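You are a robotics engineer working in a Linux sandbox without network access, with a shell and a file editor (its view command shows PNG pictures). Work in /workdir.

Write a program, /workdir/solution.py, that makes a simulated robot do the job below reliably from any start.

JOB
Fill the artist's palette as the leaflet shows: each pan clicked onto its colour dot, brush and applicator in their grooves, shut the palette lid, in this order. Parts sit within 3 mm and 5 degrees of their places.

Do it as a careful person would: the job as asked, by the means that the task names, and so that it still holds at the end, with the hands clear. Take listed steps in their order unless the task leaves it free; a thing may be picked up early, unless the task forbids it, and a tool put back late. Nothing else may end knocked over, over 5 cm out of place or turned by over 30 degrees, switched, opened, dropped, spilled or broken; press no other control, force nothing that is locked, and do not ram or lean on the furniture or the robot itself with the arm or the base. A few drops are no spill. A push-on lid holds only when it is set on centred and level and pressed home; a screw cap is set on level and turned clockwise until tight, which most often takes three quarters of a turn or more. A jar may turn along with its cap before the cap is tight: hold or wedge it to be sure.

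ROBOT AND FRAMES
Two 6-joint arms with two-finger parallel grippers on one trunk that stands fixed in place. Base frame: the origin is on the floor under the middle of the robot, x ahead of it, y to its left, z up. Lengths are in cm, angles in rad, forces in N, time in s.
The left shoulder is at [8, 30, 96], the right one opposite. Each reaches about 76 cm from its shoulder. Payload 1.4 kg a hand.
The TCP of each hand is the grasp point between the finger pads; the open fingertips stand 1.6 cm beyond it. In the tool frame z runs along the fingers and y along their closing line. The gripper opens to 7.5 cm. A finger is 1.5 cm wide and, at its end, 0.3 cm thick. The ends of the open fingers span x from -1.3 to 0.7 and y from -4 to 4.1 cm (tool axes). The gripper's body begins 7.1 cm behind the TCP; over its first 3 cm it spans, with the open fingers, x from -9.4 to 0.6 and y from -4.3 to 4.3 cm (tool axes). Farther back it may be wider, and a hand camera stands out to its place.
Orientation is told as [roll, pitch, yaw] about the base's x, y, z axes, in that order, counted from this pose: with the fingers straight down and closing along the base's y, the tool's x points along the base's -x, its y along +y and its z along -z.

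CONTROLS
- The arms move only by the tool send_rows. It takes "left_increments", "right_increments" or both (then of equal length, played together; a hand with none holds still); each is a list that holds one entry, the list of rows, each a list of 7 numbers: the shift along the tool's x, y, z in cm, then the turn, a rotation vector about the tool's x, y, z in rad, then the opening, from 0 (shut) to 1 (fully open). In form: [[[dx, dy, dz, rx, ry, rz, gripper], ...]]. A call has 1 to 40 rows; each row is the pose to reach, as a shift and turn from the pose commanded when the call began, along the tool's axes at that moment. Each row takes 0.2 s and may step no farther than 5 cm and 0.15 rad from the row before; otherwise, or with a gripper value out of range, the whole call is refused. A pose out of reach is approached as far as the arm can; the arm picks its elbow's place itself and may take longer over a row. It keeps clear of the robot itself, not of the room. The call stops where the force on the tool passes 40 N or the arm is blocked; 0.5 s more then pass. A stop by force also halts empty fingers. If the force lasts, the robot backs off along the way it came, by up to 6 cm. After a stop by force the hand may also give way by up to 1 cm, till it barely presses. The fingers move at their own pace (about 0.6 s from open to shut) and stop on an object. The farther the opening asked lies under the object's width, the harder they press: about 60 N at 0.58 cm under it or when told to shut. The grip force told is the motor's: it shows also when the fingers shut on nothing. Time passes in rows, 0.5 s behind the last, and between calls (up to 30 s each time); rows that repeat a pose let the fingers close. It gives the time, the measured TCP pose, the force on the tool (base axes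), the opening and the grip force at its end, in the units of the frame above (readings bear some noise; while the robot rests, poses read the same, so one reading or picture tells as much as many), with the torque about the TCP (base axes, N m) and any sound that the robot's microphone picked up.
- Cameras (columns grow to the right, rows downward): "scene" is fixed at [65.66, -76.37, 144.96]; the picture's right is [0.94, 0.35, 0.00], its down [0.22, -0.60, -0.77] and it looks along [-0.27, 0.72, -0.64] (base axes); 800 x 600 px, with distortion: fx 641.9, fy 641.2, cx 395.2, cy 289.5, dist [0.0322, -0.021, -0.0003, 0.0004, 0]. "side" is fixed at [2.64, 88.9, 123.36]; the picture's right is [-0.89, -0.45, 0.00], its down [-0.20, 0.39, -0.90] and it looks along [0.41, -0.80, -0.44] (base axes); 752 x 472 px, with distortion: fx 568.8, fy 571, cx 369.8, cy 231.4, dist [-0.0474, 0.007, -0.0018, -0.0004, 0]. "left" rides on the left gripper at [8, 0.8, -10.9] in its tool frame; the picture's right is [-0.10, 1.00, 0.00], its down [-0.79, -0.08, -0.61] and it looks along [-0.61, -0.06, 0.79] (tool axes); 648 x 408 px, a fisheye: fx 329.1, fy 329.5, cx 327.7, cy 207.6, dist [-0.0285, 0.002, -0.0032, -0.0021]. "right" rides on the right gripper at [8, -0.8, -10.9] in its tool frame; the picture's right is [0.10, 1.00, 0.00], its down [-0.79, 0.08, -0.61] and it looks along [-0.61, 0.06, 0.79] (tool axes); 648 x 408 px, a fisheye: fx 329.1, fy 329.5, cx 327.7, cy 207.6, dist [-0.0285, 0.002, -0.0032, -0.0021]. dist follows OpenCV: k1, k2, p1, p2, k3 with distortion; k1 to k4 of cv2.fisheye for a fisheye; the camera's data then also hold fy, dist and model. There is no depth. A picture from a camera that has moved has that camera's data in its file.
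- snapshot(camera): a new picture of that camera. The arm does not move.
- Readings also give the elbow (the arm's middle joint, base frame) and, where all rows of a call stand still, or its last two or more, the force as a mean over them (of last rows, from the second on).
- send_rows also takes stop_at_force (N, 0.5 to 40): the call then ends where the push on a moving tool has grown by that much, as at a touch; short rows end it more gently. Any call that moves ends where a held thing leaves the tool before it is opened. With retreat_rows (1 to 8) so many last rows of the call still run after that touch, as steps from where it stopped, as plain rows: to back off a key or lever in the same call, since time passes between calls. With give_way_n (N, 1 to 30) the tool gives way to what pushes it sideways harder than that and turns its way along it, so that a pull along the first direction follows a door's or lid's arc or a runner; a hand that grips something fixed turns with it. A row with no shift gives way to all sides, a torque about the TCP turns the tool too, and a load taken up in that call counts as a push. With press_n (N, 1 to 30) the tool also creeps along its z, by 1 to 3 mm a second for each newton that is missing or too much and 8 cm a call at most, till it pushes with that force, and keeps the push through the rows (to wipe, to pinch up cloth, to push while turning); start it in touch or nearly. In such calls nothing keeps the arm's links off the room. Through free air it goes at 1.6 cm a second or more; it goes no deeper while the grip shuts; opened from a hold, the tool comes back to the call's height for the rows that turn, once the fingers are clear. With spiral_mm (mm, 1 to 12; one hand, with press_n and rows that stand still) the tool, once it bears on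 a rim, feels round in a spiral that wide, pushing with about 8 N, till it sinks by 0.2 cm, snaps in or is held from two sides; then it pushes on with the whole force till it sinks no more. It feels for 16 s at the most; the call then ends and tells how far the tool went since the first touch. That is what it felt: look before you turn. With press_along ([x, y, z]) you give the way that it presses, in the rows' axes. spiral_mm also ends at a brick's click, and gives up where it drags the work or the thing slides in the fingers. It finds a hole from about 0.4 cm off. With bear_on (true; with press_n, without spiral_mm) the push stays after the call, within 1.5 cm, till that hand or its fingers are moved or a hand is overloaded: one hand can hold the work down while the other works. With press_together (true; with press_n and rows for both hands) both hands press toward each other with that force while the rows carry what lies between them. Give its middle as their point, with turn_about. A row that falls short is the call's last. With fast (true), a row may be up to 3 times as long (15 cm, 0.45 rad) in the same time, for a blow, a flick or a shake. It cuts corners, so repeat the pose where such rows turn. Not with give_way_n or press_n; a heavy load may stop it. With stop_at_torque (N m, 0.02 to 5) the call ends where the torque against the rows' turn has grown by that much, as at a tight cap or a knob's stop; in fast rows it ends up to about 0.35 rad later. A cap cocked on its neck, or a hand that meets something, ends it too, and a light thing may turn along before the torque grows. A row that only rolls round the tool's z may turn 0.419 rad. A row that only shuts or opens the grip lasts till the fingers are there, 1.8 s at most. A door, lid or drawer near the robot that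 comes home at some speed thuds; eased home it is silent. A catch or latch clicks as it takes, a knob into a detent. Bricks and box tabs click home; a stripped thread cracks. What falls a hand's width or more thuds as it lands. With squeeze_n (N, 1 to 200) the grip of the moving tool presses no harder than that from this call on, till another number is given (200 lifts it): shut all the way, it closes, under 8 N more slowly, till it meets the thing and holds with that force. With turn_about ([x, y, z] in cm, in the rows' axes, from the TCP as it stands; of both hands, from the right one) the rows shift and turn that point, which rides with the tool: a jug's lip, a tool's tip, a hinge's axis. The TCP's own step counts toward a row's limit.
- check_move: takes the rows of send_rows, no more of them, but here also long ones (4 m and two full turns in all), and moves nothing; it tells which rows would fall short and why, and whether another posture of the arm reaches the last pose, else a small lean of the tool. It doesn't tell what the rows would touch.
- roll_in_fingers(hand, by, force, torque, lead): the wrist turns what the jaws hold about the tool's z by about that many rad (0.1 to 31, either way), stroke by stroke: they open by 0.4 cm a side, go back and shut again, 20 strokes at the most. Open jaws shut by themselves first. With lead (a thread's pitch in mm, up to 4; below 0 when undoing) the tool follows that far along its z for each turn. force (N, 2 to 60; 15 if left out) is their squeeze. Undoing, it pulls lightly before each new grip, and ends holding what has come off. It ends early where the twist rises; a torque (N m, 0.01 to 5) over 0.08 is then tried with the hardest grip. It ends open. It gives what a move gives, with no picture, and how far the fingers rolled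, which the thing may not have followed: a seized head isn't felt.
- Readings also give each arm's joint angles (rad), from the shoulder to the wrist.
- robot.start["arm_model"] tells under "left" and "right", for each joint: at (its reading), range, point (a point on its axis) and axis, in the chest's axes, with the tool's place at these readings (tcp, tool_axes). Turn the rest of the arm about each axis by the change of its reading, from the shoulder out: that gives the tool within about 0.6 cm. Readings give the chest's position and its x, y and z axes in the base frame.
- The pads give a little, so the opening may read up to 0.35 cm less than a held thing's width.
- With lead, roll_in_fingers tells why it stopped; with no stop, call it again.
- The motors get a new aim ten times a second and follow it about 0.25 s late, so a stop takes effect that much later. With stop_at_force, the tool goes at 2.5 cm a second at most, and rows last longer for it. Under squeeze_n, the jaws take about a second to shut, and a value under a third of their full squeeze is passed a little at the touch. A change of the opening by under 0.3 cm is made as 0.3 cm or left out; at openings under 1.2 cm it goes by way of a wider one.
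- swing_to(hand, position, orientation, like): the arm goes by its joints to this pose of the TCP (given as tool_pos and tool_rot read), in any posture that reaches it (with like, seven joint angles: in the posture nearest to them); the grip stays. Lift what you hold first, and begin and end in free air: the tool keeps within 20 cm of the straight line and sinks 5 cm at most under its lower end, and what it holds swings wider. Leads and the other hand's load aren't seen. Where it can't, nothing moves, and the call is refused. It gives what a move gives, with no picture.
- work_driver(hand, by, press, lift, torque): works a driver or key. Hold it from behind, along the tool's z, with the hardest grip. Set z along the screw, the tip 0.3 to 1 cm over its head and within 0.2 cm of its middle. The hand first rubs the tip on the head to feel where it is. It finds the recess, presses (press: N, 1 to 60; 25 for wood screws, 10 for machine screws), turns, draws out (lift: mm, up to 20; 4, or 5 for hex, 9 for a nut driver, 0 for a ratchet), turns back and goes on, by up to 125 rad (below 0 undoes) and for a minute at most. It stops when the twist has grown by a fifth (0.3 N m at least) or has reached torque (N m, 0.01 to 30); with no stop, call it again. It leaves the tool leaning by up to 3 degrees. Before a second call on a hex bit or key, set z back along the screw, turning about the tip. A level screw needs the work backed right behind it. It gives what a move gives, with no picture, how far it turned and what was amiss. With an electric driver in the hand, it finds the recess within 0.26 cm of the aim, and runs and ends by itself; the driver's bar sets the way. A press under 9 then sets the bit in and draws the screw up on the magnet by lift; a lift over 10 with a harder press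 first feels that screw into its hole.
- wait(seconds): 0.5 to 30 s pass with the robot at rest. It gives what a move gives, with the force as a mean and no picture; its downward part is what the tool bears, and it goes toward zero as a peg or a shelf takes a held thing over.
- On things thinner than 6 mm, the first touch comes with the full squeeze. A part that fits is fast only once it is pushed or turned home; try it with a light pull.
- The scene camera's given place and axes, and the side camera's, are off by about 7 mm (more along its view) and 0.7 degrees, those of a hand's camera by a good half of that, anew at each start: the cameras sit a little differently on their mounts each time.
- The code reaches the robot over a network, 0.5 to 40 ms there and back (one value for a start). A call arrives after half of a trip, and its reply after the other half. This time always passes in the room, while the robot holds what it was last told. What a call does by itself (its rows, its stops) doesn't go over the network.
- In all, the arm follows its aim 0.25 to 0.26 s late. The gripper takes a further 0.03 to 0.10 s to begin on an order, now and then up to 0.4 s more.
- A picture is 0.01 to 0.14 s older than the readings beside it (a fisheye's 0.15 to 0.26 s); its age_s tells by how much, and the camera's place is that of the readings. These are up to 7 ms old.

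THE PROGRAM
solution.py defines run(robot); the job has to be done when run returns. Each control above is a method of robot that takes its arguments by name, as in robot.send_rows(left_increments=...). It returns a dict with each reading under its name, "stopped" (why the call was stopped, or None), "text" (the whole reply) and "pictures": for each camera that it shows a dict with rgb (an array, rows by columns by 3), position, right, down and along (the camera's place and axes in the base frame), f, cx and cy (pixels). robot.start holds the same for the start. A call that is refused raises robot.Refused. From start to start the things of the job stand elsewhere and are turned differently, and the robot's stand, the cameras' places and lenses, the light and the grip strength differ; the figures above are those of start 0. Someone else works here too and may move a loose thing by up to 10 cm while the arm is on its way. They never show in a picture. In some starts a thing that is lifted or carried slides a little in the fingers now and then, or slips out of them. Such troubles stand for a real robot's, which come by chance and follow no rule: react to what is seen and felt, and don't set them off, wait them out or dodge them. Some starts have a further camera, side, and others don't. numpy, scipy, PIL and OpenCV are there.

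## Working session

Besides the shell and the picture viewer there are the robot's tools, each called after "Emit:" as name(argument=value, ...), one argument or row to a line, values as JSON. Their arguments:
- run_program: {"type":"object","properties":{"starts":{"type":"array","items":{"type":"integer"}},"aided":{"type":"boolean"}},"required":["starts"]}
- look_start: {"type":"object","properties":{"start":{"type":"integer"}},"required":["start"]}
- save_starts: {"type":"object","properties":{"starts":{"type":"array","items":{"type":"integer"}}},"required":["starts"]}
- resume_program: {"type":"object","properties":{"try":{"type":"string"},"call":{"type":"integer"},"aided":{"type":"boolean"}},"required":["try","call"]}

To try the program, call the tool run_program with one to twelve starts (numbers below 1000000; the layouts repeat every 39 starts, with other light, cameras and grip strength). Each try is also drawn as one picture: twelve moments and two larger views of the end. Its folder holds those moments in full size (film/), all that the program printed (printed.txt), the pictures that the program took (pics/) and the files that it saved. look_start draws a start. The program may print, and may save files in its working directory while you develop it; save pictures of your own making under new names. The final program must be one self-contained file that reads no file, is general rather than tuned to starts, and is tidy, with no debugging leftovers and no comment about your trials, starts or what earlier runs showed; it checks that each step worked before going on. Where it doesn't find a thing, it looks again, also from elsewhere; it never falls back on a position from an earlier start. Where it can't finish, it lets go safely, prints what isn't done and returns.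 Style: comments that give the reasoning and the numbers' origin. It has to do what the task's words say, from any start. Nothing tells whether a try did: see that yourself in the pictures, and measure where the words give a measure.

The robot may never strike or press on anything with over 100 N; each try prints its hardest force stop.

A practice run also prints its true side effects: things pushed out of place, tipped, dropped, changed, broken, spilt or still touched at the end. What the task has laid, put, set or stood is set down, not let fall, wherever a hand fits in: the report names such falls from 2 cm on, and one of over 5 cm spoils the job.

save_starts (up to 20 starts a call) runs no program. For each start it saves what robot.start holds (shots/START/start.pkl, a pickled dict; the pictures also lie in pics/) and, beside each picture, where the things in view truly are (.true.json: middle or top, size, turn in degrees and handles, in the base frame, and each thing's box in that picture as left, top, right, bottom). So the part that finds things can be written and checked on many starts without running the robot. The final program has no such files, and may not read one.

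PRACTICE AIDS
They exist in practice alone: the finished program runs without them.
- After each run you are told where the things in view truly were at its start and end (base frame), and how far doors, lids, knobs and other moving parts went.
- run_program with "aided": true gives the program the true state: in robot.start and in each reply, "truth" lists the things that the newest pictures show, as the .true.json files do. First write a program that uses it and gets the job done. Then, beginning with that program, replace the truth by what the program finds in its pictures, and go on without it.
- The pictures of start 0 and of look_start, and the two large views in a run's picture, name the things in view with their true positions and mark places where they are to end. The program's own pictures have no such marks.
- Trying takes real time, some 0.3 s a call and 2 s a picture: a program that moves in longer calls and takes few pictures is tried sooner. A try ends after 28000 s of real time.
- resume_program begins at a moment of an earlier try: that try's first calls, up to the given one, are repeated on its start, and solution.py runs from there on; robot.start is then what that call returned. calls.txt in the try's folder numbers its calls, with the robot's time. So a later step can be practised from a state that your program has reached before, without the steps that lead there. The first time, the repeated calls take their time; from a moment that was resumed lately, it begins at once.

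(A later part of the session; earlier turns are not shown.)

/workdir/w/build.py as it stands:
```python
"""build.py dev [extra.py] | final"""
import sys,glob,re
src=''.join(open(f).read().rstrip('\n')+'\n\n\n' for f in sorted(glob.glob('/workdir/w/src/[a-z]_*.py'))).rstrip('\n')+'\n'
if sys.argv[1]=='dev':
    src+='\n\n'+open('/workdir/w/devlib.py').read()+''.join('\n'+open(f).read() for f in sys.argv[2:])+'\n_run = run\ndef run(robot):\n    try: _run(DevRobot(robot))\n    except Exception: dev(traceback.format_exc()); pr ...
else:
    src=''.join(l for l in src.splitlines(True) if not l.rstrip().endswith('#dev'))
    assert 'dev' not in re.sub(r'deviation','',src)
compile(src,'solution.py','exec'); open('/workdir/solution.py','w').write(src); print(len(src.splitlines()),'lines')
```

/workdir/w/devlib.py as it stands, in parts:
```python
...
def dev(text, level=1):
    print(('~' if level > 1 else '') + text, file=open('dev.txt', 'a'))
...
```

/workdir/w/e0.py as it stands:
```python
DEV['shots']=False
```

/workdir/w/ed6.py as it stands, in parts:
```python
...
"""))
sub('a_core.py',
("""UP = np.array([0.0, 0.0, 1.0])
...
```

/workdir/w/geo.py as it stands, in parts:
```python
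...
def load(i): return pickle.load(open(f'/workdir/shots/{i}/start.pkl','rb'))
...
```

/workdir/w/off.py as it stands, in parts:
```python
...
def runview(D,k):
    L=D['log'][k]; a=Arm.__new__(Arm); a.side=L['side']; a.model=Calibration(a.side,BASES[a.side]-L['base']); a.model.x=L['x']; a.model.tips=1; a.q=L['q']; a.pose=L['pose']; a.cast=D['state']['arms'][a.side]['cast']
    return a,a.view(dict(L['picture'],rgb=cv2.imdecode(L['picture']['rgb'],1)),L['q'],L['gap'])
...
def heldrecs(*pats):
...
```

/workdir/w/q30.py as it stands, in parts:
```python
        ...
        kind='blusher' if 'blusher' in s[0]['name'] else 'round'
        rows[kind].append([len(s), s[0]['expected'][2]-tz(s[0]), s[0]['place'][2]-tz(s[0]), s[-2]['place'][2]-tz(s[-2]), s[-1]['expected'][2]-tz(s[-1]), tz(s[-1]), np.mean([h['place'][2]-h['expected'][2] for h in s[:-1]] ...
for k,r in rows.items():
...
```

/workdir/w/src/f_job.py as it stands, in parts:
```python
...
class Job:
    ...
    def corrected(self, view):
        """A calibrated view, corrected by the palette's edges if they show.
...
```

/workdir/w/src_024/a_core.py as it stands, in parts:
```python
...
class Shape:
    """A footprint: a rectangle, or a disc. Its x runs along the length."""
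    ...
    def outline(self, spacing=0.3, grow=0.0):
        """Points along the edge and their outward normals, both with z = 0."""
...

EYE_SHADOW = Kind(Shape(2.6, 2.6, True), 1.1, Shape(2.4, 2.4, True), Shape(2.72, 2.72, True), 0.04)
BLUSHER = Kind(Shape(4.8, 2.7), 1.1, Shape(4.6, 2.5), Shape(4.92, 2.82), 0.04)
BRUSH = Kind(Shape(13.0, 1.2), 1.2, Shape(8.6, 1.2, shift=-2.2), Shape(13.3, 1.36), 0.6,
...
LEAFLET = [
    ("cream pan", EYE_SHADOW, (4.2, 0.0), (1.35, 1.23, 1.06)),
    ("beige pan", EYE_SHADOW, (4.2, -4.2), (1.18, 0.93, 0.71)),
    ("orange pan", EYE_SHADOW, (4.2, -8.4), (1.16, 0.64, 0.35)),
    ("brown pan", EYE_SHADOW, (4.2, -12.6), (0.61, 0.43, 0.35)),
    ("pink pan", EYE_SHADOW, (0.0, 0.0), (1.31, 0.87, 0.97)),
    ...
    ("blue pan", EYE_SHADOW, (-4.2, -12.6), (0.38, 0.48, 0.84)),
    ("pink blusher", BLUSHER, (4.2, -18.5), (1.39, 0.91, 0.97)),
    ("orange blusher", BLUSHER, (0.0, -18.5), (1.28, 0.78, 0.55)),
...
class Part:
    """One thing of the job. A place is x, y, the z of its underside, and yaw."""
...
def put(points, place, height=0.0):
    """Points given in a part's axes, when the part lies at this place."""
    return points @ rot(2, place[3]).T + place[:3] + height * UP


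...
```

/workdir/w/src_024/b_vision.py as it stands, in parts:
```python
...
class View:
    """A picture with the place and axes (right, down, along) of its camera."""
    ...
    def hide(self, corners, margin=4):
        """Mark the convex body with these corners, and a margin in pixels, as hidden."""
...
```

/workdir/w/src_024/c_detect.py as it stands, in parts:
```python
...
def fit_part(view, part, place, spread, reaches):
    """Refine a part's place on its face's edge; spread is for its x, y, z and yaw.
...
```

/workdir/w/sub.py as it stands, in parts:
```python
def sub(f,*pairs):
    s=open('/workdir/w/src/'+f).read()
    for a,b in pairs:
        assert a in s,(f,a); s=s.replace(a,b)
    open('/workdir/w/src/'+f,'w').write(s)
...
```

```bash
cd /workdir/w; cat > q31.py <<'E'
from off import *
import dataclasses
recs=[]
for r,D,h,L,parts,p,tp in heldrecs('026','027','019','022'):
    if p.kind is not BLUSHER: continue
    a,view=runview(D,h['k']); view=a.view(dict(L['picture'],rgb=cv2.imdecode(L['picture']['rgb'],1)),L['q'],L['gap']+0.9)
    if abs(tp[2]-h['expected'][2])>0.6: continue
    job=Job.__new__(Job); job.parts=parts
    rims=View(view.picture,view.position,view.axes,view.hidden.copy())
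    rims.hide(np.concatenate([put(p.kind.body.outline(0.8,0.3)[0],h['expected'],z) for z in (0,1.1)]))
    fx=job.corrected(rims); v=View(view.picture,fx.position,fx.axes,view.hidden)
    start=h['place'].copy(); start[2]=tp[2]
    across=abs(np.sin(L['pose'][3]-start[3]))>0.7
    recs.append((r,p.name,v,start,tp,across,h['truth']['tilt'],h['expected']))
pickle.dump([(r,n,v.picture,v.position,v.axes,v.hidden,s,t,a,ti,e) for r,n,v,s,t,a,ti,e in recs],open('w/blush.pkl','wb'))
print(len(recs))
E
python q31.py; cat > q32.py <<'E'
from off import *
import dataclasses
R=pickle.load(open('w/blush.pkl','rb'))
for dl,dw in ((0,0),(-.04,-.04),(-.08,-.08),(-0.12,-0.12)):
    out=[]
    for r,n,pic,pos,ax,hid,s,t,across,tilt,e in R:
        p=Part(*[l for l in LEAFLET if l[0]==n][0]); p.kind=dataclasses.replace(BLUSHER,face=Shape(4.6+dl,2.5+dw))
        v=View(pic,pos,ax,hid)
        pl,sh=fit_part(v,p,s,(0.25,0.25,0.001,0.01),(10,6,3,2,2))
        pl2,sh2=fit_part(v,p,pl,(0.25,0.25,0.06,0.01),(10,6,3,2,2))
        out.append([across,n=='pink blusher',pl2[2]-t[2],sh,*((pl-t)[:2])])
    out=np.array(out,float)
    for a in (0,1):
        for k in (0,1):
            o=out[(out[:,0]==a)&(out[:,1]==k)]; print(dl,dw,'across',a,'pink',k,len(o),'dz,share,dx,dy',o[:,2:].mean(0),o[:,2:].std(0))
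E
python q32.py
```

```text
279
0 0 across 0 pink 0 124 dz,share,dx,dy [-0.068  0.514  0.026  0.008] [0.034 0.071 0.073 0.056]
0 0 across 0 pink 1 87 dz,share,dx,dy [-0.076  0.513 -0.001  0.022] [0.033 0.078 0.081 0.058]
0 0 across 1 pink 0 24 dz,share,dx,dy [-0.099  0.705  0.033  0.001] [0.031 0.112 0.08  0.046]
0 0 across 1 pink 1 44 dz,share,dx,dy [-0.037  0.719  0.085  0.02 ] [0.026 0.091 0.07  0.061]
-0.04 -0.04 across 0 pink 0 124 dz,share,dx,dy [-0.046  0.717  0.012  0.007] [0.031 0.096 0.071 0.054]
-0.04 -0.04 across 0 pink 1 87 dz,share,dx,dy [-0.041  0.725 -0.015  0.016] [0.031 0.091 0.072 0.054]
-0.04 -0.04 across 1 pink 0 24 dz,share,dx,dy [-0.03   0.85   0.023  0.018] [0.023 0.064 0.077 0.041]
-0.04 -0.04 across 1 pink 1 44 dz,share,dx,dy [0.003 0.749 0.074 0.019] [0.029 0.089 0.07  0.052]
-0.08 -0.08 across 0 pink 0 124 dz,share,dx,dy [0.027 0.794 0.006 0.01 ] [0.03  0.066 0.069 0.055]
-0.08 -0.08 across 0 pink 1 87 dz,share,dx,dy [ 0.032  0.78  -0.022  0.015] [0.031 0.077 0.071 0.053]
-0.08 -0.08 across 1 pink 0 24 dz,share,dx,dy [0.04  0.802 0.012 0.022] [0.021 0.093 0.078 0.039]
-0.08 -0.08 across 1 pink 1 44 dz,share,dx,dy [0.043 0.659 0.057 0.013] [0.028 0.135 0.069 0.047]
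-0.12 -0.12 across 0 pink 0 124 dz,share,dx,dy [0.085 0.624 0.    0.016] [0.029 0.09  0.069 0.063]
-0.12 -0.12 across 0 pink 1 87 dz,share,dx,dy [ 0.08   0.603 -0.031  0.012] [0.029 0.091 0.071 0.057]
-0.12 -0.12 across 1 pink 0 24 dz,share,dx,dy [ 0.082  0.522 -0.016  0.024] [0.024 0.071 0.078 0.045]
-0.12 -0.12 across 1 pink 1 44 dz,share,dx,dy [0.08  0.526 0.032 0.008] [0.026 0.122 0.073 0.052]
```

```bash
cd /workdir/w; sed 's/p.kind is not BLUSHER/p.kind is not EYE_SHADOW or np.random.rand()>0.25/; s/blush.pkl/round.pkl/; s/,.019.,.022.//' q31.py > q33.py; python q33.py; cat > q34.py <<'E'
from off import *
import dataclasses
R=pickle.load(open('w/round.pkl','rb'))
for d in (0.04,0,-.03,-.06,-.09):
    out=[];names=[]
    for r,n,pic,pos,ax,hid,s,t,across,tilt,e in R:
        p=Part(*[l for l in LEAFLET if l[0]==n][0]); p.kind=dataclasses.replace(EYE_SHADOW,face=Shape(2.4+d,2.4+d,True))
        v=View(pic,pos,ax,hid)
        pl,sh=fit_part(v,p,s,(0.25,0.25,0.001,0.01),(10,6,3,2,2))
        pl2,sh2=fit_part(v,p,pl,(0.25,0.25,0.06,0.01),(10,6,3,2,2))
        out.append([pl2[2]-t[2],sh,*((pl-t)[:2])]); names.append(n)
    out=np.array(out,float); names=np.array(names); print(d,len(out),out.mean(0),out.std(0))
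    print('    ',' '.join(f"{n[:3]} {out[names==n,0].mean():.2f}/{out[names==n,1].mean():.2f}" for n in sorted(set(names))))
E
python q34.py
```

```text
195
0.04 195 [-0.024  0.574  0.05   0.032] [0.02  0.166 0.085 0.072]
     bei -0.03/0.63 bla -0.02/0.72 blu -0.02/0.66 bro -0.00/0.31 cre -0.03/0.53 gre -0.01/0.42 ora -0.03/0.58 pin -0.03/0.63 pur -0.03/0.58 red -0.03/0.59 tea -0.03/0.71 yel -0.03/0.60
0 195 [-0.006  0.696  0.04   0.032] [0.02  0.186 0.079 0.065]
     bei -0.00/0.80 bla -0.00/0.78 blu 0.01/0.73 bro -0.01/0.38 cre -0.02/0.73 gre -0.01/0.52 ora -0.02/0.75 pin 0.01/0.68 pur -0.01/0.73 red -0.02/0.76 tea 0.01/0.80 yel -0.01/0.77
-0.03 195 [0.017 0.678 0.037 0.031] [0.022 0.171 0.092 0.063]
     bei 0.03/0.75 bla 0.02/0.69 blu 0.03/0.66 bro -0.01/0.47 cre 0.02/0.77 gre -0.00/0.58 ora 0.01/0.79 pin 0.02/0.61 pur 0.02/0.68 red 0.02/0.75 tea 0.03/0.66 yel 0.03/0.75
-0.06 195 [0.021 0.558 0.026 0.028] [0.016 0.15  0.079 0.063]
     bei 0.03/0.59 bla 0.03/0.61 blu 0.02/0.47 bro 0.00/0.48 cre 0.03/0.64 gre 0.01/0.55 ora 0.02/0.66 pin 0.02/0.48 pur 0.02/0.56 red 0.03/0.60 tea 0.02/0.49 yel 0.03/0.58
-0.09 195 [0.013 0.45  0.016 0.026] [0.012 0.112 0.082 0.066]
     bei 0.01/0.48 bla 0.01/0.50 blu 0.01/0.38 bro 0.02/0.45 cre 0.01/0.48 gre 0.01/0.48 ora 0.01/0.52 pin 0.01/0.38 pur 0.01/0.41 red 0.01/0.46 tea 0.01/0.42 yel 0.01/0.44
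```

```bash
cd /workdir/w; python - <<'E'
from sub import *
sub('a_core.py',("Shape(4.8, 2.7), 1.1, Shape(4.6, 2.5)","Shape(4.8, 2.7), 1.1, Shape(4.54, 2.44)"),("Shape(2.4, 2.4, True)","Shape(2.39, 2.39, True)"))
E
cd ..; python w/build.py dev w/e0.py
```

```text
2189 lines
```

Emit:
run_program(
  starts=[176,177,178,179,180,181,183,184,185,186],
  aided=true,
)

```text
start 176: the program ran to its end; ended at 1700 s after 778 calls; force stops 0; side effects: none; picture: runs/028_start176/film.png
truly, at the start (base frame, cm): palette brush middle [59.0, 23.5, 74.6], turned -172.0 degrees; shadow applicator middle [37.5, 34.7, 74.5], turned -34.0 degrees; cream eye shadow pan middle [46.8, 42.4, 74.5], turned 35.0 degrees; beige eye shadow pan middle [34.0, -0.3, 74.5], turned -169.0 degrees; orange eye shadow pan middle [42.9, 47.8, 74.5], turned 105.0 degrees; brown eye shadow pan middle [37.5, -42.9, 74.5], turned -156.0 degrees; pink eye shadow pan middle [36.6, 15.3, 74.5], turned -44.0 degrees; red eye shadow pan middle [35.5, 27.4, 74.5], turned -129.0 degrees; purple eye shadow pan middle [74.8, -19.7, 74.5], turned -119.0 degrees; black eye shadow pan middle [45.3, 31.0, 74.5], turned -70.0 degrees; yellow eye shadow pan middle [67.5, -28.6, 74.5], turned 89.0 degrees; green eye shadow pan middle [52.1, 35.2, 74.5], turned -62.0 degrees; teal eye shadow pan middle [53.8, -42.9, 74.5], turned -157.0 degrees; blue eye shadow pan middle [60.0, 39.9, 74.5], turned -154.0 degrees; pink blusher pan middle [59.8, -45.7, 74.5], turned -82.0 degrees; orange blusher pan middle [54.7, -35.3, 74.5], turned 59.0 degrees
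truly, at the end (base frame, cm): palette brush middle [45.2, 4.7, 75.5], turned -90.0 degrees; shadow applicator middle [45.0, -7.6, 75.4], turned 90.0 degrees; cream eye shadow pan middle [57.5, 9.8, 75.5], turned -72.0 degrees; beige eye shadow pan middle [57.5, 5.6, 75.5], turned 147.0 degrees; orange eye shadow pan middle [57.5, 1.4, 75.5], turned 0.0 degrees; brown eye shadow pan middle [57.5, -2.8, 75.5], turned 24.0 degrees; pink eye shadow pan middle [53.3, 9.8, 75.5], turned 62.0 degrees; red eye shadow pan middle [53.3, 5.6, 75.5], turned -38.0 degrees; purple eye shadow pan middle [53.3, 1.4, 75.5], turned 32.0 degrees; black eye shadow pan middle [53.3, -2.8, 75.5], turned -101.0 degrees; yellow eye shadow pan middle [49.1, 9.9, 75.5], turned 146.0 degrees; green eye shadow pan middle [49.1, 5.7, 75.5], turned -17.0 degrees; teal eye shadow pan middle [49.1, 1.5, 75.5], turned -142.0 degrees; blue eye shadow pan middle [49.1, -2.7, 75.5], turned 25.0 degrees; pink blusher pan middle [57.4, -8.7, 75.5], turned 89.0 degrees; orange blusher pan middle [53.2, -8.7, 75.5], turned -90.0 degrees
brown blusher: the right arm did not get there: stopped in row 12 (right hand): the arm was blocked (hand on something outside); the commanded pose is now the measured one
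The palette is filled and shut.

start 177: the program ran to its end; ended at 1342 s after 630 calls; force stops 0; side effects: none; picture: runs/028_start177/film.png
truly, at the start (base frame, cm): palette brush middle [48.7, 26.3, 74.6], turned -53.0 degrees; shadow applicator middle [27.2, 2.7, 74.5], turned -36.0 degrees; cream eye shadow pan middle [55.6, 39.9, 74.5], turned -40.0 degrees; beige eye shadow pan middle [27.0, -10.9, 74.5], turned 176.0 degrees; orange eye shadow pan middle [30.6, 39.9, 74.5], turned -41.0 degrees; brown eye shadow pan middle [62.6, -7.8, 74.5], turned 168.0 degrees; pink eye shadow pan middle [26.3, -17.4, 74.5], turned -171.0 degrees; red eye shadow pan middle [23.4, 26.3, 74.5], turned 66.0 degrees; purple eye shadow pan middle [60.1, -27.6, 74.5], turned -11.0 degrees; black eye shadow pan middle [37.9, 31.7, 74.5], turned -67.0 degrees; yellow eye shadow pan middle [58.7, -0.3, 74.5], turned 137.0 degrees; green eye shadow pan middle [35.6, 38.2, 74.5], turned 81.0 degrees; teal eye shadow pan middle [43.1, -33.0, 74.5], turned -95.0 degrees; blue eye shadow pan middle [43.2, 53.4, 74.5], turned 55.0 degrees; pink blusher pan middle [23.7, -4.6, 74.5], turned 78.0 degrees; orange blusher pan middle [37.1, -27.1, 74.5], turned -107.0 degrees
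truly, at the end (base frame, cm): palette brush middle [35.2, 9.7, 75.5], turned -90.0 degrees; shadow applicator middle [35.2, -2.7, 75.4], turned 90.0 degrees; cream eye shadow pan middle [47.6, 14.9, 75.5], turned -161.0 degrees; beige eye shadow pan middle [47.6, 10.7, 75.5], turned 176.0 degrees; orange eye shadow pan middle [47.6, 6.5, 75.5], turned -116.0 degrees; brown eye shadow pan middle [47.6, 2.3, 75.5], turned 169.0 degrees; pink eye shadow pan middle [43.4, 14.9, 75.5], turned 144.0 degrees; red eye shadow pan middle [43.4, 10.7, 75.5], turned 99.0 degrees; purple eye shadow pan middle [43.4, 6.5, 75.5], turned 18.0 degrees; black eye shadow pan middle [43.4, 2.3, 75.5], turned -97.0 degrees; yellow eye shadow pan middle [39.2, 14.9, 75.5], turned -147.0 degrees; green eye shadow pan middle [39.2, 10.7, 75.5], turned 37.0 degrees; teal eye shadow pan middle [39.2, 6.5, 75.5], turned -125.0 degrees; blue eye shadow pan middle [39.2, 2.3, 75.5], turned 115.0 degrees; pink blusher pan middle [47.6, -3.6, 75.5], turned -90.0 degrees; orange blusher pan middle [43.4, -3.6, 75.5], turned 90.0 degrees
The palette is filled and shut.

start 178: the program ran to its end; ended at 1281 s after 600 calls; force stops 0; side effects: none; picture: runs/028_start178/film.png
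truly, at the start (base frame, cm): palette brush middle [50.5, 30.4, 74.6], turned 19.0 degrees; shadow applicator middle [33.4, 35.1, 74.5], turned -154.0 degrees; cream eye shadow pan middle [27.6, 4.5, 74.5], turned -174.0 degrees; beige eye shadow pan middle [33.1, -1.0, 74.5], turned -4.0 degrees; orange eye shadow pan middle [35.0, 23.7, 74.5], turned 84.0 degrees; brown eye shadow pan middle [29.9, -21.5, 74.5], turned 35.0 degrees; pink eye shadow pan middle [35.9, -18.3, 74.5], turned 103.0 degrees; red eye shadow pan middle [46.1, 24.0, 74.5], turned 132.0 degrees; purple eye shadow pan middle [30.1, -29.2, 74.5], turned 83.0 degrees; black eye shadow pan middle [58.6, 23.0, 74.5], turned -166.0 degrees; yellow eye shadow pan middle [37.2, -42.0, 74.5], turned 5.0 degrees; green eye shadow pan middle [41.8, 47.7, 74.5], turned -72.0 degrees; teal eye shadow pan middle [29.2, 14.1, 74.5], turned -157.0 degrees; blue eye shadow pan middle [36.9, 43.5, 74.5], turned -168.0 degrees; pink blusher pan middle [36.1, -23.3, 74.5], turned -171.0 degrees; orange blusher pan middle [63.9, -5.8, 74.5], turned 126.0 degrees
truly, at the end (base frame, cm): palette brush middle [40.2, 9.4, 75.5], turned -90.0 degrees; shadow applicator middle [40.1, -2.6, 75.4], turned 90.0 degrees; cream eye shadow pan middle [52.5, 14.8, 75.5], turned 141.0 degrees; beige eye shadow pan middle [52.5, 10.6, 75.5], turned -80.0 degrees; orange eye shadow pan middle [52.5, 6.4, 75.5], turned -36.0 degrees; brown eye shadow pan middle [52.5, 2.2, 75.5], turned 169.0 degrees; pink eye shadow pan middle [48.3, 14.8, 75.5], turned -33.0 degrees; red eye shadow pan middle [48.3, 10.6, 75.5], turned 146.0 degrees; purple eye shadow pan middle [48.3, 6.4, 75.5], turned -113.0 degrees; black eye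 shadow pan middle [48.3, 2.2, 75.5], turned 148.0 degrees; yellow eye shadow pan middle [44.1, 14.8, 75.5], turned 109.0 degrees; green eye shadow pan middle [44.1, 10.6, 75.5], turned -117.0 degrees; teal eye shadow pan middle [44.1, 6.4, 75.5], turned -157.0 degrees; blue eye shadow pan middle [44.1, 2.2, 75.5], turned 131.0 degrees; pink blusher pan middle [52.5, -3.7, 75.5], turned 90.0 degrees; orange blusher pan middle [48.3, -3.7, 75.5], turned -90.0 degrees
The palette is filled and shut.

start 179: the program ran to its end; ended at 2047 s after 900 calls; force stops 0; side effects: none; picture: runs/028_start179/film.png
truly, at the start (base frame, cm): palette brush middle [45.7, 51.5, 74.6], turned 41.0 degrees; shadow applicator middle [27.8, 28.5, 74.5], turned 94.0 degrees; cream eye shadow pan middle [32.4, 34.4, 74.5], turned 93.0 degrees; beige eye shadow pan middle [66.6, -7.2, 74.5], turned -161.0 degrees; orange eye shadow pan middle [39.6, 35.6, 74.5], turned -78.0 degrees; brown eye shadow pan middle [52.4, -23.6, 74.5], turned 26.0 degrees; pink eye shadow pan middle [30.4, -7.4, 74.5], turned 120.0 degrees; red eye shadow pan middle [23.1, 26.8, 74.5], turned -104.0 degrees; purple eye shadow pan middle [40.0, -10.5, 74.5], turned 17.0 degrees; black eye shadow pan middle [50.0, 31.2, 74.5], turned 135.0 degrees; yellow eye shadow pan middle [26.9, -19.3, 74.5], turned -55.0 degrees; green eye shadow pan middle [49.9, 36.6, 74.5], turned 82.0 degrees; teal eye shadow pan middle [58.0, -2.7, 74.5], turned -86.0 degrees; blue eye shadow pan middle [25.6, 41.1, 74.5], turned 55.0 degrees; pink blusher pan middle [26.3, -0.9, 74.5], turned 132.0 degrees; orange blusher pan middle [64.9, 2.6, 74.5], turned -21.0 degrees
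truly, at the end (base frame, cm): palette brush middle [35.3, 19.7, 75.5], turned -90.0 degrees; shadow applicator middle [35.3, 7.5, 75.4], turned -90.0 degrees; cream eye shadow pan middle [47.6, 24.9, 75.5], turned 19.0 degrees; beige eye shadow pan middle [47.6, 20.7, 75.5], turned -71.0 degrees; orange eye shadow pan middle [47.6, 16.5, 75.5], turned -155.0 degrees; brown eye shadow pan middle [47.6, 12.3, 75.5], turned -49.0 degrees; pink eye shadow pan middle [43.4, 24.9, 75.5], turned 165.0 degrees; red eye shadow pan middle [43.4, 20.7, 75.5], turned -178.0 degrees; purple eye shadow pan middle [43.4, 16.5, 75.5], turned -58.0 degrees; black eye shadow pan middle [43.4, 12.3, 75.5], turned 46.0 degrees; yellow eye shadow pan middle [39.2, 24.9, 75.5], turned -116.0 degrees; green eye shadow pan middle [39.2, 20.7, 75.5], turned 66.0 degrees; teal eye shadow pan middle [39.2, 16.5, 75.5], turned -165.0 degrees; blue eye shadow pan middle [39.2, 12.3, 75.5], turned -18.0 degrees; pink blusher pan middle [47.6, 6.4, 75.5], turned -90.0 degrees; orange blusher pan middle [43.4, 6.4, 75.5], turned 90.0 degrees
brown blusher: the right arm did not get there: stopped in row 13 (right hand): the arm was blocked (hand on something outside); the commanded pose is now the measured one
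The palette is filled and shut.

start 180: the program ran to its end; ended at 1592 s after 741 calls; force stops 0; side effects: none; picture: runs/028_start180/film.png
truly, at the start (base frame, cm): palette brush middle [36.8, 43.5, 74.6], turned -89.0 degrees; shadow applicator middle [49.0, 35.3, 74.5], turned -106.0 degrees; cream eye shadow pan middle [28.8, 11.8, 74.5], turned -71.0 degrees; beige eye shadow pan middle [46.4, -31.6, 74.5], turned 160.0 degrees; orange eye shadow pan middle [28.2, 41.0, 74.5], turned 103.0 degrees; brown eye shadow pan middle [26.4, -11.1, 74.5], turned -7.0 degrees; pink eye shadow pan middle [58.4, -2.8, 74.5], turned -157.0 degrees; red eye shadow pan middle [54.5, 43.5, 74.5], turned -167.0 degrees; purple eye shadow pan middle [69.6, -4.0, 74.5], turned -133.0 degrees; black eye shadow pan middle [28.7, 48.0, 74.5], turned 34.0 degrees; yellow eye shadow pan middle [34.3, -15.4, 74.5], turned 62.0 degrees; green eye shadow pan middle [44.0, 30.0, 74.5], turned -92.0 degrees; teal eye shadow pan middle [45.6, -20.0, 74.5], turned 132.0 degrees; blue eye shadow pan middle [27.9, 24.9, 74.5], turned 19.0 degrees; pink blusher pan middle [25.6, 3.1, 74.5], turned 32.0 degrees; orange blusher pan middle [44.7, -10.0, 74.5], turned -57.0 degrees
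truly, at the end (base frame, cm): palette brush middle [35.1, 14.4, 75.5], turned -90.0 degrees; shadow applicator middle [35.1, 2.4, 75.4], turned 90.0 degrees; cream eye shadow pan middle [47.4, 19.8, 75.5], turned -85.0 degrees; beige eye shadow pan middle [47.4, 15.6, 75.5], turned -156.0 degrees; orange eye shadow pan middle [47.4, 11.4, 75.5], turned 13.0 degrees; brown eye shadow pan middle [47.4, 7.2, 75.5], turned -37.0 degrees; pink eye shadow pan middle [43.2, 19.8, 75.5], turned -110.0 degrees; red eye shadow pan middle [43.2, 15.6, 75.5], turned -93.0 degrees; purple eye shadow pan middle [43.2, 11.4, 75.5], turned -43.0 degrees; black eye shadow pan middle [43.2, 7.2, 75.5], turned -26.0 degrees; yellow eye shadow pan middle [39.0, 19.8, 75.5], turned -12.0 degrees; green eye shadow pan middle [39.0, 15.6, 75.5], turned -123.0 degrees; teal eye shadow pan middle [39.0, 11.4, 75.5], turned -48.0 degrees; blue eye shadow pan middle [39.0, 7.2, 75.5], turned 4.0 degrees; pink blusher pan middle [47.4, 1.3, 75.5], turned -90.0 degrees; orange blusher pan middle [43.2, 1.3, 75.5], turned 91.0 degrees
brown blusher: the right arm did not get there: stopped in row 13 (right hand): the arm was blocked (hand on something outside); the commanded pose is now the measured one
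The palette is filled and shut.

start 181: the program ran to its end; ended at 1469 s after 672 calls; force stops 0; side effects: none; picture: runs/028_start181/film.png
truly, at the start (base frame, cm): palette brush middle [29.8, 24.7, 74.6], turned 70.0 degrees; shadow applicator middle [44.8, 31.5, 74.5], turned 3.0 degrees; cream eye shadow pan middle [25.0, 39.3, 74.5], turned 102.0 degrees; beige eye shadow pan middle [37.7, -27.0, 74.5], turned 0.0 degrees; orange eye shadow pan middle [30.3, 34.7, 74.5], turned 89.0 degrees; brown eye shadow pan middle [43.6, -36.9, 74.5], turned -160.0 degrees; pink eye shadow pan middle [22.6, -1.8, 74.5], turned 108.0 degrees; red eye shadow pan middle [45.8, 13.5, 74.5], turned 130.0 degrees; purple eye shadow pan middle [21.8, -21.3, 74.5], turned -116.0 degrees; black eye shadow pan middle [23.6, 19.5, 74.5], turned 84.0 degrees; yellow eye shadow pan middle [50.7, -52.6, 74.5], turned -24.0 degrees; green eye shadow pan middle [45.5, 18.7, 74.5], turned 57.0 degrees; teal eye shadow pan middle [22.2, -8.9, 74.5], turned -14.0 degrees; blue eye shadow pan middle [23.5, 32.3, 74.5], turned 142.0 degrees; pink blusher pan middle [34.8, -51.4, 74.5], turned -35.0 degrees; orange blusher pan middle [49.6, -29.2, 74.5], turned -83.0 degrees
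truly, at the end (base frame, cm): palette brush middle [30.1, -0.3, 75.5], turned -90.0 degrees; shadow applicator middle [30.1, -12.5, 75.4], turned -90.0 degrees; cream eye shadow pan middle [42.5, 4.9, 75.5], turned 57.0 degrees; beige eye shadow pan middle [42.5, 0.7, 75.5], turned 91.0 degrees; orange eye shadow pan middle [42.5, -3.5, 75.5], turned -44.0 degrees; brown eye shadow pan middle [42.4, -7.7, 75.5], turned -85.0 degrees; pink eye shadow pan middle [38.3, 4.9, 75.5], turned 39.0 degrees; red eye shadow pan middle [38.3, 0.7, 75.5], turned 40.0 degrees; purple eye shadow pan middle [38.3, -3.5, 75.5], turned -116.0 degrees; black eye shadow pan middle [38.2, -7.7, 75.5], turned 10.0 degrees; yellow eye shadow pan middle [34.1, 4.9, 75.5], turned 142.0 degrees; green eye shadow pan middle [34.1, 0.7, 75.5], turned 57.0 degrees; teal eye shadow pan middle [34.1, -3.5, 75.5], turned -14.0 degrees; blue eye shadow pan middle [34.0, -7.7, 75.5], turned -23.0 degrees; pink blusher pan middle [42.4, -13.6, 75.5], turned 90.0 degrees; orange blusher pan middle [38.2, -13.6, 75.5], turned 90.0 degrees
The palette is filled and shut.

start 183: the program ran to its end; ended at 1581 s after 696 calls; force stops 0; side effects: none; picture: runs/028_start183/film.png
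truly, at the start (base frame, cm): palette brush middle [46.7, 50.9, 74.6], turned -144.0 degrees; shadow applicator middle [52.9, 39.6, 74.5], turned 170.0 degrees; cream eye shadow pan middle [37.1, 50.9, 74.5], turned -74.0 degrees; beige eye shadow pan middle [52.8, -15.5, 74.5], turned -82.0 degrees; orange eye shadow pan middle [55.8, 52.2, 74.5], turned -35.0 degrees; brown eye shadow pan middle [29.6, 3.5, 74.5], turned -43.0 degrees; pink eye shadow pan middle [39.3, -21.3, 74.5], turned 168.0 degrees; red eye shadow pan middle [44.8, 61.4, 74.5], turned -36.0 degrees; purple eye shadow pan middle [68.3, 8.9, 74.5], turned -105.0 degrees; black eye shadow pan middle [36.3, 41.6, 74.5], turned -31.0 degrees; yellow eye shadow pan middle [37.1, -5.1, 74.5], turned 168.0 degrees; green eye shadow pan middle [35.4, 35.2, 74.5], turned 40.0 degrees; teal eye shadow pan middle [31.5, 18.5, 74.5], turned -74.0 degrees; blue eye shadow pan middle [54.7, 33.2, 74.5], turned -83.0 degrees; pink blusher pan middle [48.2, -5.5, 74.5], turned 125.0 degrees; orange blusher pan middle [60.4, -12.0, 74.5], turned -143.0 degrees
truly, at the end (base frame, cm): palette brush middle [40.1, 19.5, 75.5], turned -90.0 degrees; shadow applicator middle [40.1, 7.5, 75.4], turned -90.0 degrees; cream eye shadow pan middle [52.5, 24.8, 75.5], turned -151.0 degrees; beige eye shadow pan middle [52.5, 20.6, 75.5], turned -53.0 degrees; orange eye shadow pan middle [52.5, 16.4, 75.5], turned -35.0 degrees; brown eye shadow pan middle [52.5, 12.2, 75.5], turned 61.0 degrees; pink eye shadow pan middle [48.3, 24.9, 75.5], turned -102.0 degrees; red eye shadow pan middle [48.3, 20.7, 75.5], turned -36.0 degrees; purple eye shadow pan middle [48.3, 16.5, 75.5], turned -36.0 degrees; black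 eye shadow pan middle [48.3, 12.3, 75.5], turned -77.0 degrees; yellow eye shadow pan middle [44.1, 24.9, 75.5], turned -163.0 degrees; green eye shadow pan middle [44.1, 20.7, 75.5], turned 11.0 degrees; teal eye shadow pan middle [44.1, 16.5, 75.5], turned -75.0 degrees; blue eye shadow pan middle [44.1, 12.3, 75.5], turned -143.0 degrees; pink blusher pan middle [52.5, 6.3, 75.5], turned -90.0 degrees; orange blusher pan middle [48.3, 6.4, 75.5], turned 90.0 degrees
truly, parts that move: palette lid turns from 0 (shut) to 130 (open) degrees: 130 at the start, 130 to 130 on the way, 130 at the end
The palette is filled and shut.

start 184: the program ran to its end; ended at 1756 s after 778 calls; force stops 0; side effects: none; picture: runs/028_start184/film.png
truly, at the start (base frame, cm): palette brush middle [34.1, 34.3, 74.6], turned 89.0 degrees; shadow applicator middle [52.1, 33.8, 74.5], turned 4.0 degrees; cream eye shadow pan middle [54.3, 23.3, 74.5], turned -104.0 degrees; beige eye shadow pan middle [56.3, -32.9, 74.5], turned 88.0 degrees; orange eye shadow pan middle [63.4, 39.9, 74.5], turned 44.0 degrees; brown eye shadow pan middle [52.0, -26.5, 74.5], turned -153.0 degrees; pink eye shadow pan middle [53.8, -21.4, 74.5], turned -53.0 degrees; red eye shadow pan middle [33.6, -3.8, 74.5], turned 127.0 degrees; purple eye shadow pan middle [42.2, -23.6, 74.5], turned -144.0 degrees; black eye shadow pan middle [54.7, 46.1, 74.5], turned -69.0 degrees; yellow eye shadow pan middle [66.7, -9.1, 74.5], turned 133.0 degrees; green eye shadow pan middle [41.6, 29.2, 74.5], turned 106.0 degrees; teal eye shadow pan middle [40.8, -17.7, 74.5], turned -90.0 degrees; blue eye shadow pan middle [36.4, 4.4, 74.5], turned -44.0 degrees; pink blusher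 pan middle [36.2, -11.0, 74.5], turned 125.0 degrees; orange blusher pan middle [71.2, -20.0, 74.5], turned -114.0 degrees
truly, at the end (base frame, cm): palette brush middle [45.2, 9.7, 75.5], turned -90.0 degrees; shadow applicator middle [45.2, -2.5, 75.4], turned -89.0 degrees; cream eye shadow pan middle [57.6, 14.9, 75.5], turned -124.0 degrees; beige eye shadow pan middle [57.6, 10.7, 75.5], turned 28.0 degrees; orange eye shadow pan middle [57.6, 6.5, 75.5], turned -13.0 degrees; brown eye shadow pan middle [57.6, 2.3, 75.5], turned 118.0 degrees; pink eye shadow pan middle [53.4, 14.9, 75.5], turned 38.0 degrees; red eye shadow pan middle [53.4, 10.7, 75.5], turned -128.0 degrees; purple eye shadow pan middle [53.4, 6.5, 75.5], turned 141.0 degrees; black eye shadow pan middle [53.4, 2.3, 75.5], turned 96.0 degrees; yellow eye shadow pan middle [49.2, 14.9, 75.5], turned 163.0 degrees; green eye shadow pan middle [49.2, 10.7, 75.5], turned 60.0 degrees; teal eye shadow pan middle [49.2, 6.5, 75.5], turned -51.0 degrees; blue eye shadow pan middle [49.2, 2.3, 75.5], turned 61.0 degrees; pink blusher pan middle [57.6, -3.6, 75.5], turned -90.0 degrees; orange blusher pan middle [53.4, -3.6, 75.5], turned 90.0 degrees
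black pan: the left arm did not get there: stopped in row 12 (left hand): the arm was blocked (hand on something outside); the commanded pose is now the measured one
The palette is filled and shut.

start 185: the program ran to its end; ended at 1539 s after 693 calls; force stops 0; side effects: none; picture: runs/028_start185/film.png
truly, at the start (base frame, cm): palette brush middle [56.9, 34.4, 74.6], turned -69.0 degrees; shadow applicator middle [55.0, 48.8, 74.5], turned 174.0 degrees; cream eye shadow pan middle [49.9, 21.0, 74.5], turned -145.0 degrees; beige eye shadow pan middle [38.9, -29.7, 74.5], turned 24.0 degrees; orange eye shadow pan middle [63.7, 26.3, 74.5], turned -154.0 degrees; brown eye shadow pan middle [54.0, -23.7, 74.5], turned 74.0 degrees; pink eye shadow pan middle [33.4, 5.5, 74.5], turned 159.0 degrees; red eye shadow pan middle [38.0, 22.1, 74.5], turned -92.0 degrees; purple eye shadow pan middle [47.9, -19.6, 74.5], turned 104.0 degrees; black eye shadow pan middle [46.5, 34.8, 74.5], turned -149.0 degrees; yellow eye shadow pan middle [42.0, -17.5, 74.5], turned -93.0 degrees; green eye shadow pan middle [34.8, 33.4, 74.5], turned 104.0 degrees; teal eye shadow pan middle [40.3, -23.6, 74.5], turned 6.0 degrees; blue eye shadow pan middle [45.2, 29.1, 74.5], turned -51.0 degrees; pink blusher pan middle [74.3, -11.2, 74.5], turned -160.0 degrees; orange blusher pan middle [73.5, -18.1, 74.5], turned 40.0 degrees
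truly, at the end (base frame, cm): palette brush middle [45.3, 9.6, 75.5], turned -90.0 degrees; shadow applicator middle [45.2, -2.5, 75.4], turned 90.0 degrees; cream eye shadow pan middle [57.6, 14.9, 75.5], turned 168.0 degrees; beige eye shadow pan middle [57.6, 10.7, 75.5], turned 10.0 degrees; orange eye shadow pan middle [57.6, 6.5, 75.5], turned 176.0 degrees; brown eye shadow pan middle [57.6, 2.3, 75.5], turned 59.0 degrees; pink eye shadow pan middle [53.4, 14.9, 75.5], turned -97.0 degrees; red eye shadow pan middle [53.4, 10.7, 75.5], turned 163.0 degrees; purple eye shadow pan middle [53.4, 6.5, 75.5], turned 58.0 degrees; black eye shadow pan middle [53.4, 2.3, 75.5], turned -58.0 degrees; yellow eye shadow pan middle [49.2, 14.9, 75.5], turned -19.0 degrees; green eye shadow pan middle [49.2, 10.7, 75.5], turned 74.0 degrees; teal eye shadow pan middle [49.2, 6.5, 75.5], turned 154.0 degrees; blue eye shadow pan middle [49.2, 2.3, 75.5], turned 143.0 degrees; pink blusher pan middle [57.6, -3.6, 75.5], turned 90.0 degrees; orange blusher pan middle [53.4, -3.6, 75.5], turned -90.0 degrees
The palette is filled and shut.

start 186: the program ran to its end; ended at 1470 s after 671 calls; force stops 0; side effects: none; picture: runs/028_start186/film.png
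truly, at the start (base frame, cm): palette brush middle [36.2, 34.7, 74.6], turned 150.0 degrees; shadow applicator middle [33.8, 45.3, 74.5], turned 176.0 degrees; cream eye shadow pan middle [42.2, 23.7, 74.5], turned 86.0 degrees; beige eye shadow pan middle [40.0, -14.4, 74.5], turned -56.0 degrees; orange eye shadow pan middle [42.7, 50.5, 74.5], turned 95.0 degrees; brown eye shadow pan middle [40.3, -21.4, 74.5], turned -137.0 degrees; pink eye shadow pan middle [50.4, -18.2, 74.5], turned -153.0 degrees; red eye shadow pan middle [34.8, -14.4, 74.5], turned -64.0 degrees; purple eye shadow pan middle [27.6, 1.9, 74.5], turned 29.0 degrees; black eye shadow pan middle [32.7, 24.8, 74.5], turned -56.0 degrees; yellow eye shadow pan middle [23.9, -23.7, 74.5], turned 131.0 degrees; green eye shadow pan middle [51.5, 22.3, 74.5], turned 163.0 degrees; teal eye shadow pan middle [34.8, -43.1, 74.5], turned -154.0 degrees; blue eye shadow pan middle [26.1, -3.5, 74.5], turned 98.0 degrees; pink blusher pan middle [38.6, -32.7, 74.5], turned -35.0 degrees; orange blusher pan middle [37.1, -27.2, 74.5], turned 4.0 degrees
truly, at the end (base frame, cm): palette brush middle [35.3, 9.6, 75.5], turned -90.0 degrees; shadow applicator middle [35.2, -2.6, 75.4], turned 90.0 degrees; cream eye shadow pan middle [47.6, 14.9, 75.5], turned 41.0 degrees; beige eye shadow pan middle [47.6, 10.7, 75.5], turned 0.0 degrees; orange eye shadow pan middle [47.6, 6.5, 75.5], turned 21.0 degrees; brown eye shadow pan middle [47.6, 2.3, 75.5], turned 1.0 degrees; pink eye shadow pan middle [43.4, 14.9, 75.5], turned -77.0 degrees; red eye shadow pan middle [43.4, 10.7, 75.5], turned 72.0 degrees; purple eye shadow pan middle [43.4, 6.5, 75.5], turned 60.0 degrees; black eye shadow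 pan middle [43.4, 2.3, 75.5], turned -85.0 degrees; yellow eye shadow pan middle [39.2, 14.9, 75.5], turned 57.0 degrees; green eye shadow pan middle [39.2, 10.7, 75.5], turned 89.0 degrees; teal eye shadow pan middle [39.2, 6.5, 75.5], turned -4.0 degrees; blue eye shadow pan middle [39.2, 2.3, 75.5], turned 113.0 degrees; pink blusher pan middle [47.6, -3.6, 75.5], turned -90.0 degrees; orange blusher pan middle [43.4, -3.6, 75.5], turned -90.0 degrees
pink blusher: the right arm did not get there: stopped in row 11 (right hand): the held thing left the tool; the commanded pose is now the measured one
The palette is filled and shut.
```

View /workdir/runs/028_start183/film.png

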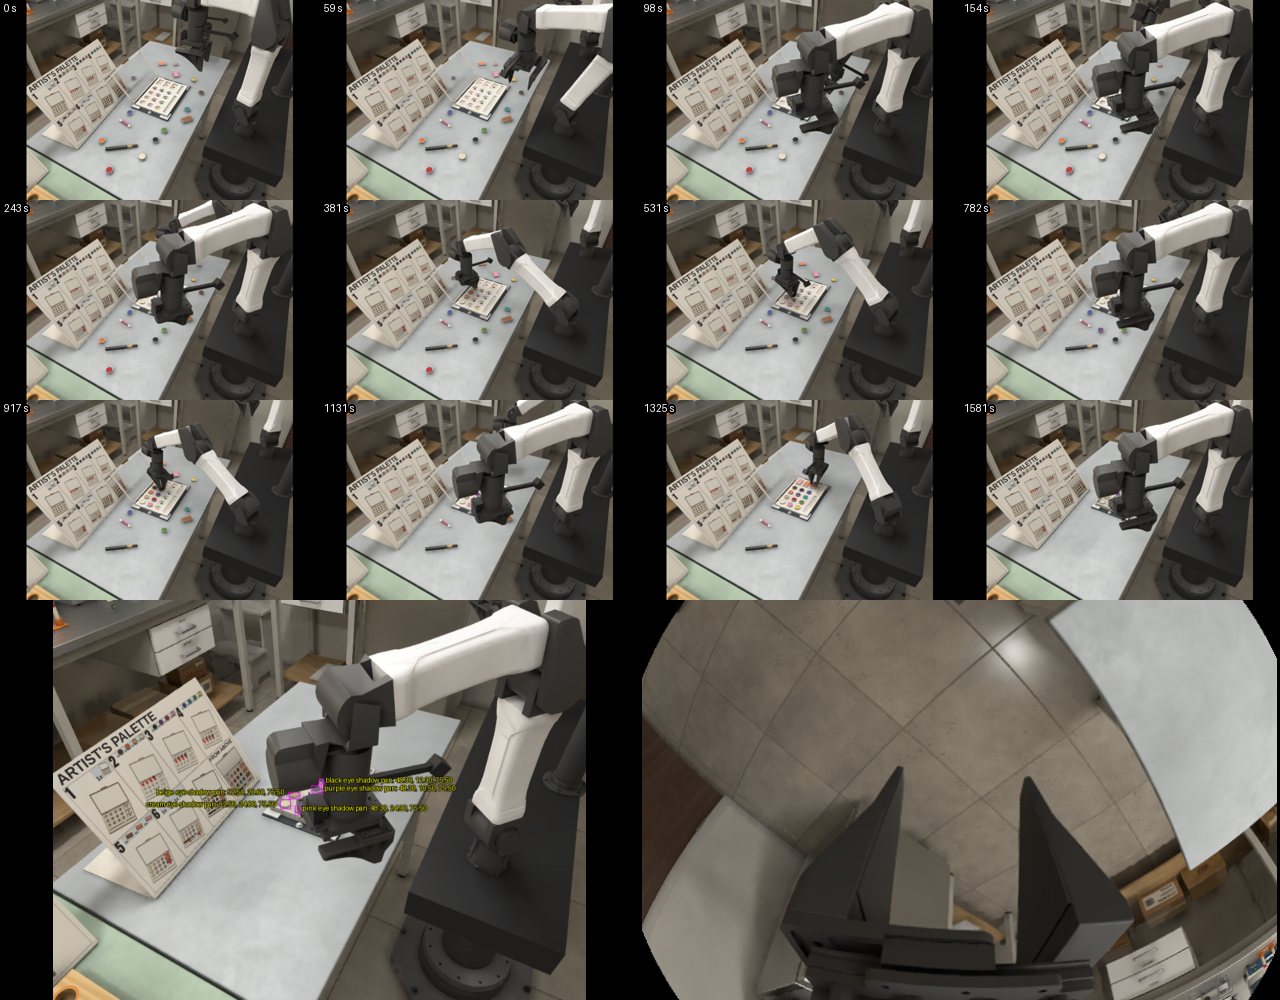

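```bash
cd /workdir; grep -n '^lid\|clasp\|HEARD [^s]\|END\|rakes' runs/028_start183/dev.txt | cut -c1-150; ls runs/028_start183 runs/028_start183/film; tail -12 runs/028_start183/calls.txt | cut -c1-200
```

```text
260:lid 130 to 70: left [14.54  0.31  7.87 -1.27  1.16 -3.22]
262:  clasp 76.2 score 0.40
268:lid 76 to 88: left [ 3.97  1.45 16.34  0.94  0.25 -0.76]
270:  clasp 82.2 score 0.28
272:lid 82 to 14: right [  5.67 -19.81  15.39   1.02   0.84   1.93]
285:  clasp 77.8 score 0.38
287:lid 78 to 130: right [  4.49 -19.92  15.32   1.32   1.55   0.35]
289:  clasp 129.0 score 0.21
653:lid 130 to 70: left [15.3   0.86  8.77 -1.25  1.03 -3.27]
655:  clasp 74.5 score 0.27
657:lid 75 to 10: right [  3.7  -20.37  15.21   0.52   0.82  -1.36]
658:HEARD thud t=1572.4
660:  clasp -1.0 score 0.49
662:END t=1581 real=1150 done 17 pictures 127
runs/028_start183:
calls.txt
dev.pkl
dev.txt
film
film.png
pics
printed.txt
solution.py

runs/028_start183/film:
00_0s.png
01_59s.png
02_98s.png
03_154s.png
04_243s.png
05_381s.png
06_531s.png
07_782s.png
08_917s.png
09_1131s.png
10_1325s.png
11_1581s.png
685 1542.6 s snapshot
686 1550.2 s send_rows
687 1554.3 s send_rows
688 1557.9 s send_rows
689 1561.2 s send_rows
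690 1564.9 s send_rows
691 1568.5 s send_rows
692 1572.4 s send_rows
693 1572.4 s snapshot
694 1572.4 s snapshot
695 1576.7 s send_rows
696 1580.8 s send_rows
```

```bash
cd /workdir; ls runs/028_start183/pics | grep png | tail -4; python - <<'E'
import cv2,glob,numpy as np
p=sorted(glob.glob('runs/028_start183/pics/*.png'))[-2:]
f=['runs/028_start183/film/10_1325s.png','runs/028_start183/film/11_1581s.png']
ims=[cv2.resize(cv2.imread(x),(800,600)) for x in p+f]
cv2.imwrite('w/m.png',np.vstack([np.hstack(ims[:2]),np.hstack(ims[2:])]))
E
python - <<'E'
import pickle
D=pickle.load(open('/workdir/runs/028_start183/dev.pkl','rb')); print(list(D['truth'].keys())); print([v for k,v in D['truth'].items() if 'lid' in k or k=='palette' or 'artist' in k])
E
```

```text
744_left.png
745_side.png
754_right.png
755_side.png
['palette brush', 'shadow applicator', 'cream eye shadow pan', 'beige eye shadow pan', 'orange eye shadow pan', 'brown eye shadow pan', 'pink eye shadow pan', 'red eye shadow pan', 'purple eye shadow pan', 'black eye shadow pan', 'yellow eye shadow pan', 'green eye shadow pan', 'teal eye shadow pan', 'blue eye shadow pan', 'pink blusher pan', 'orange blusher pan', 'palette lid', 'brown blusher pan']
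[{'name': 'palette lid', 'centre': [62.1, 15.1, 82.0], 'handles': [[68.0, 15.1, 89.0]], 'moves': 'turns', 'axis': [0.0, 1.0, 0.0], 'pivot': [55.6, 15.1, 75.4], 'now': 130.0, 'shut_open': [0.0, 130.0]}]
```

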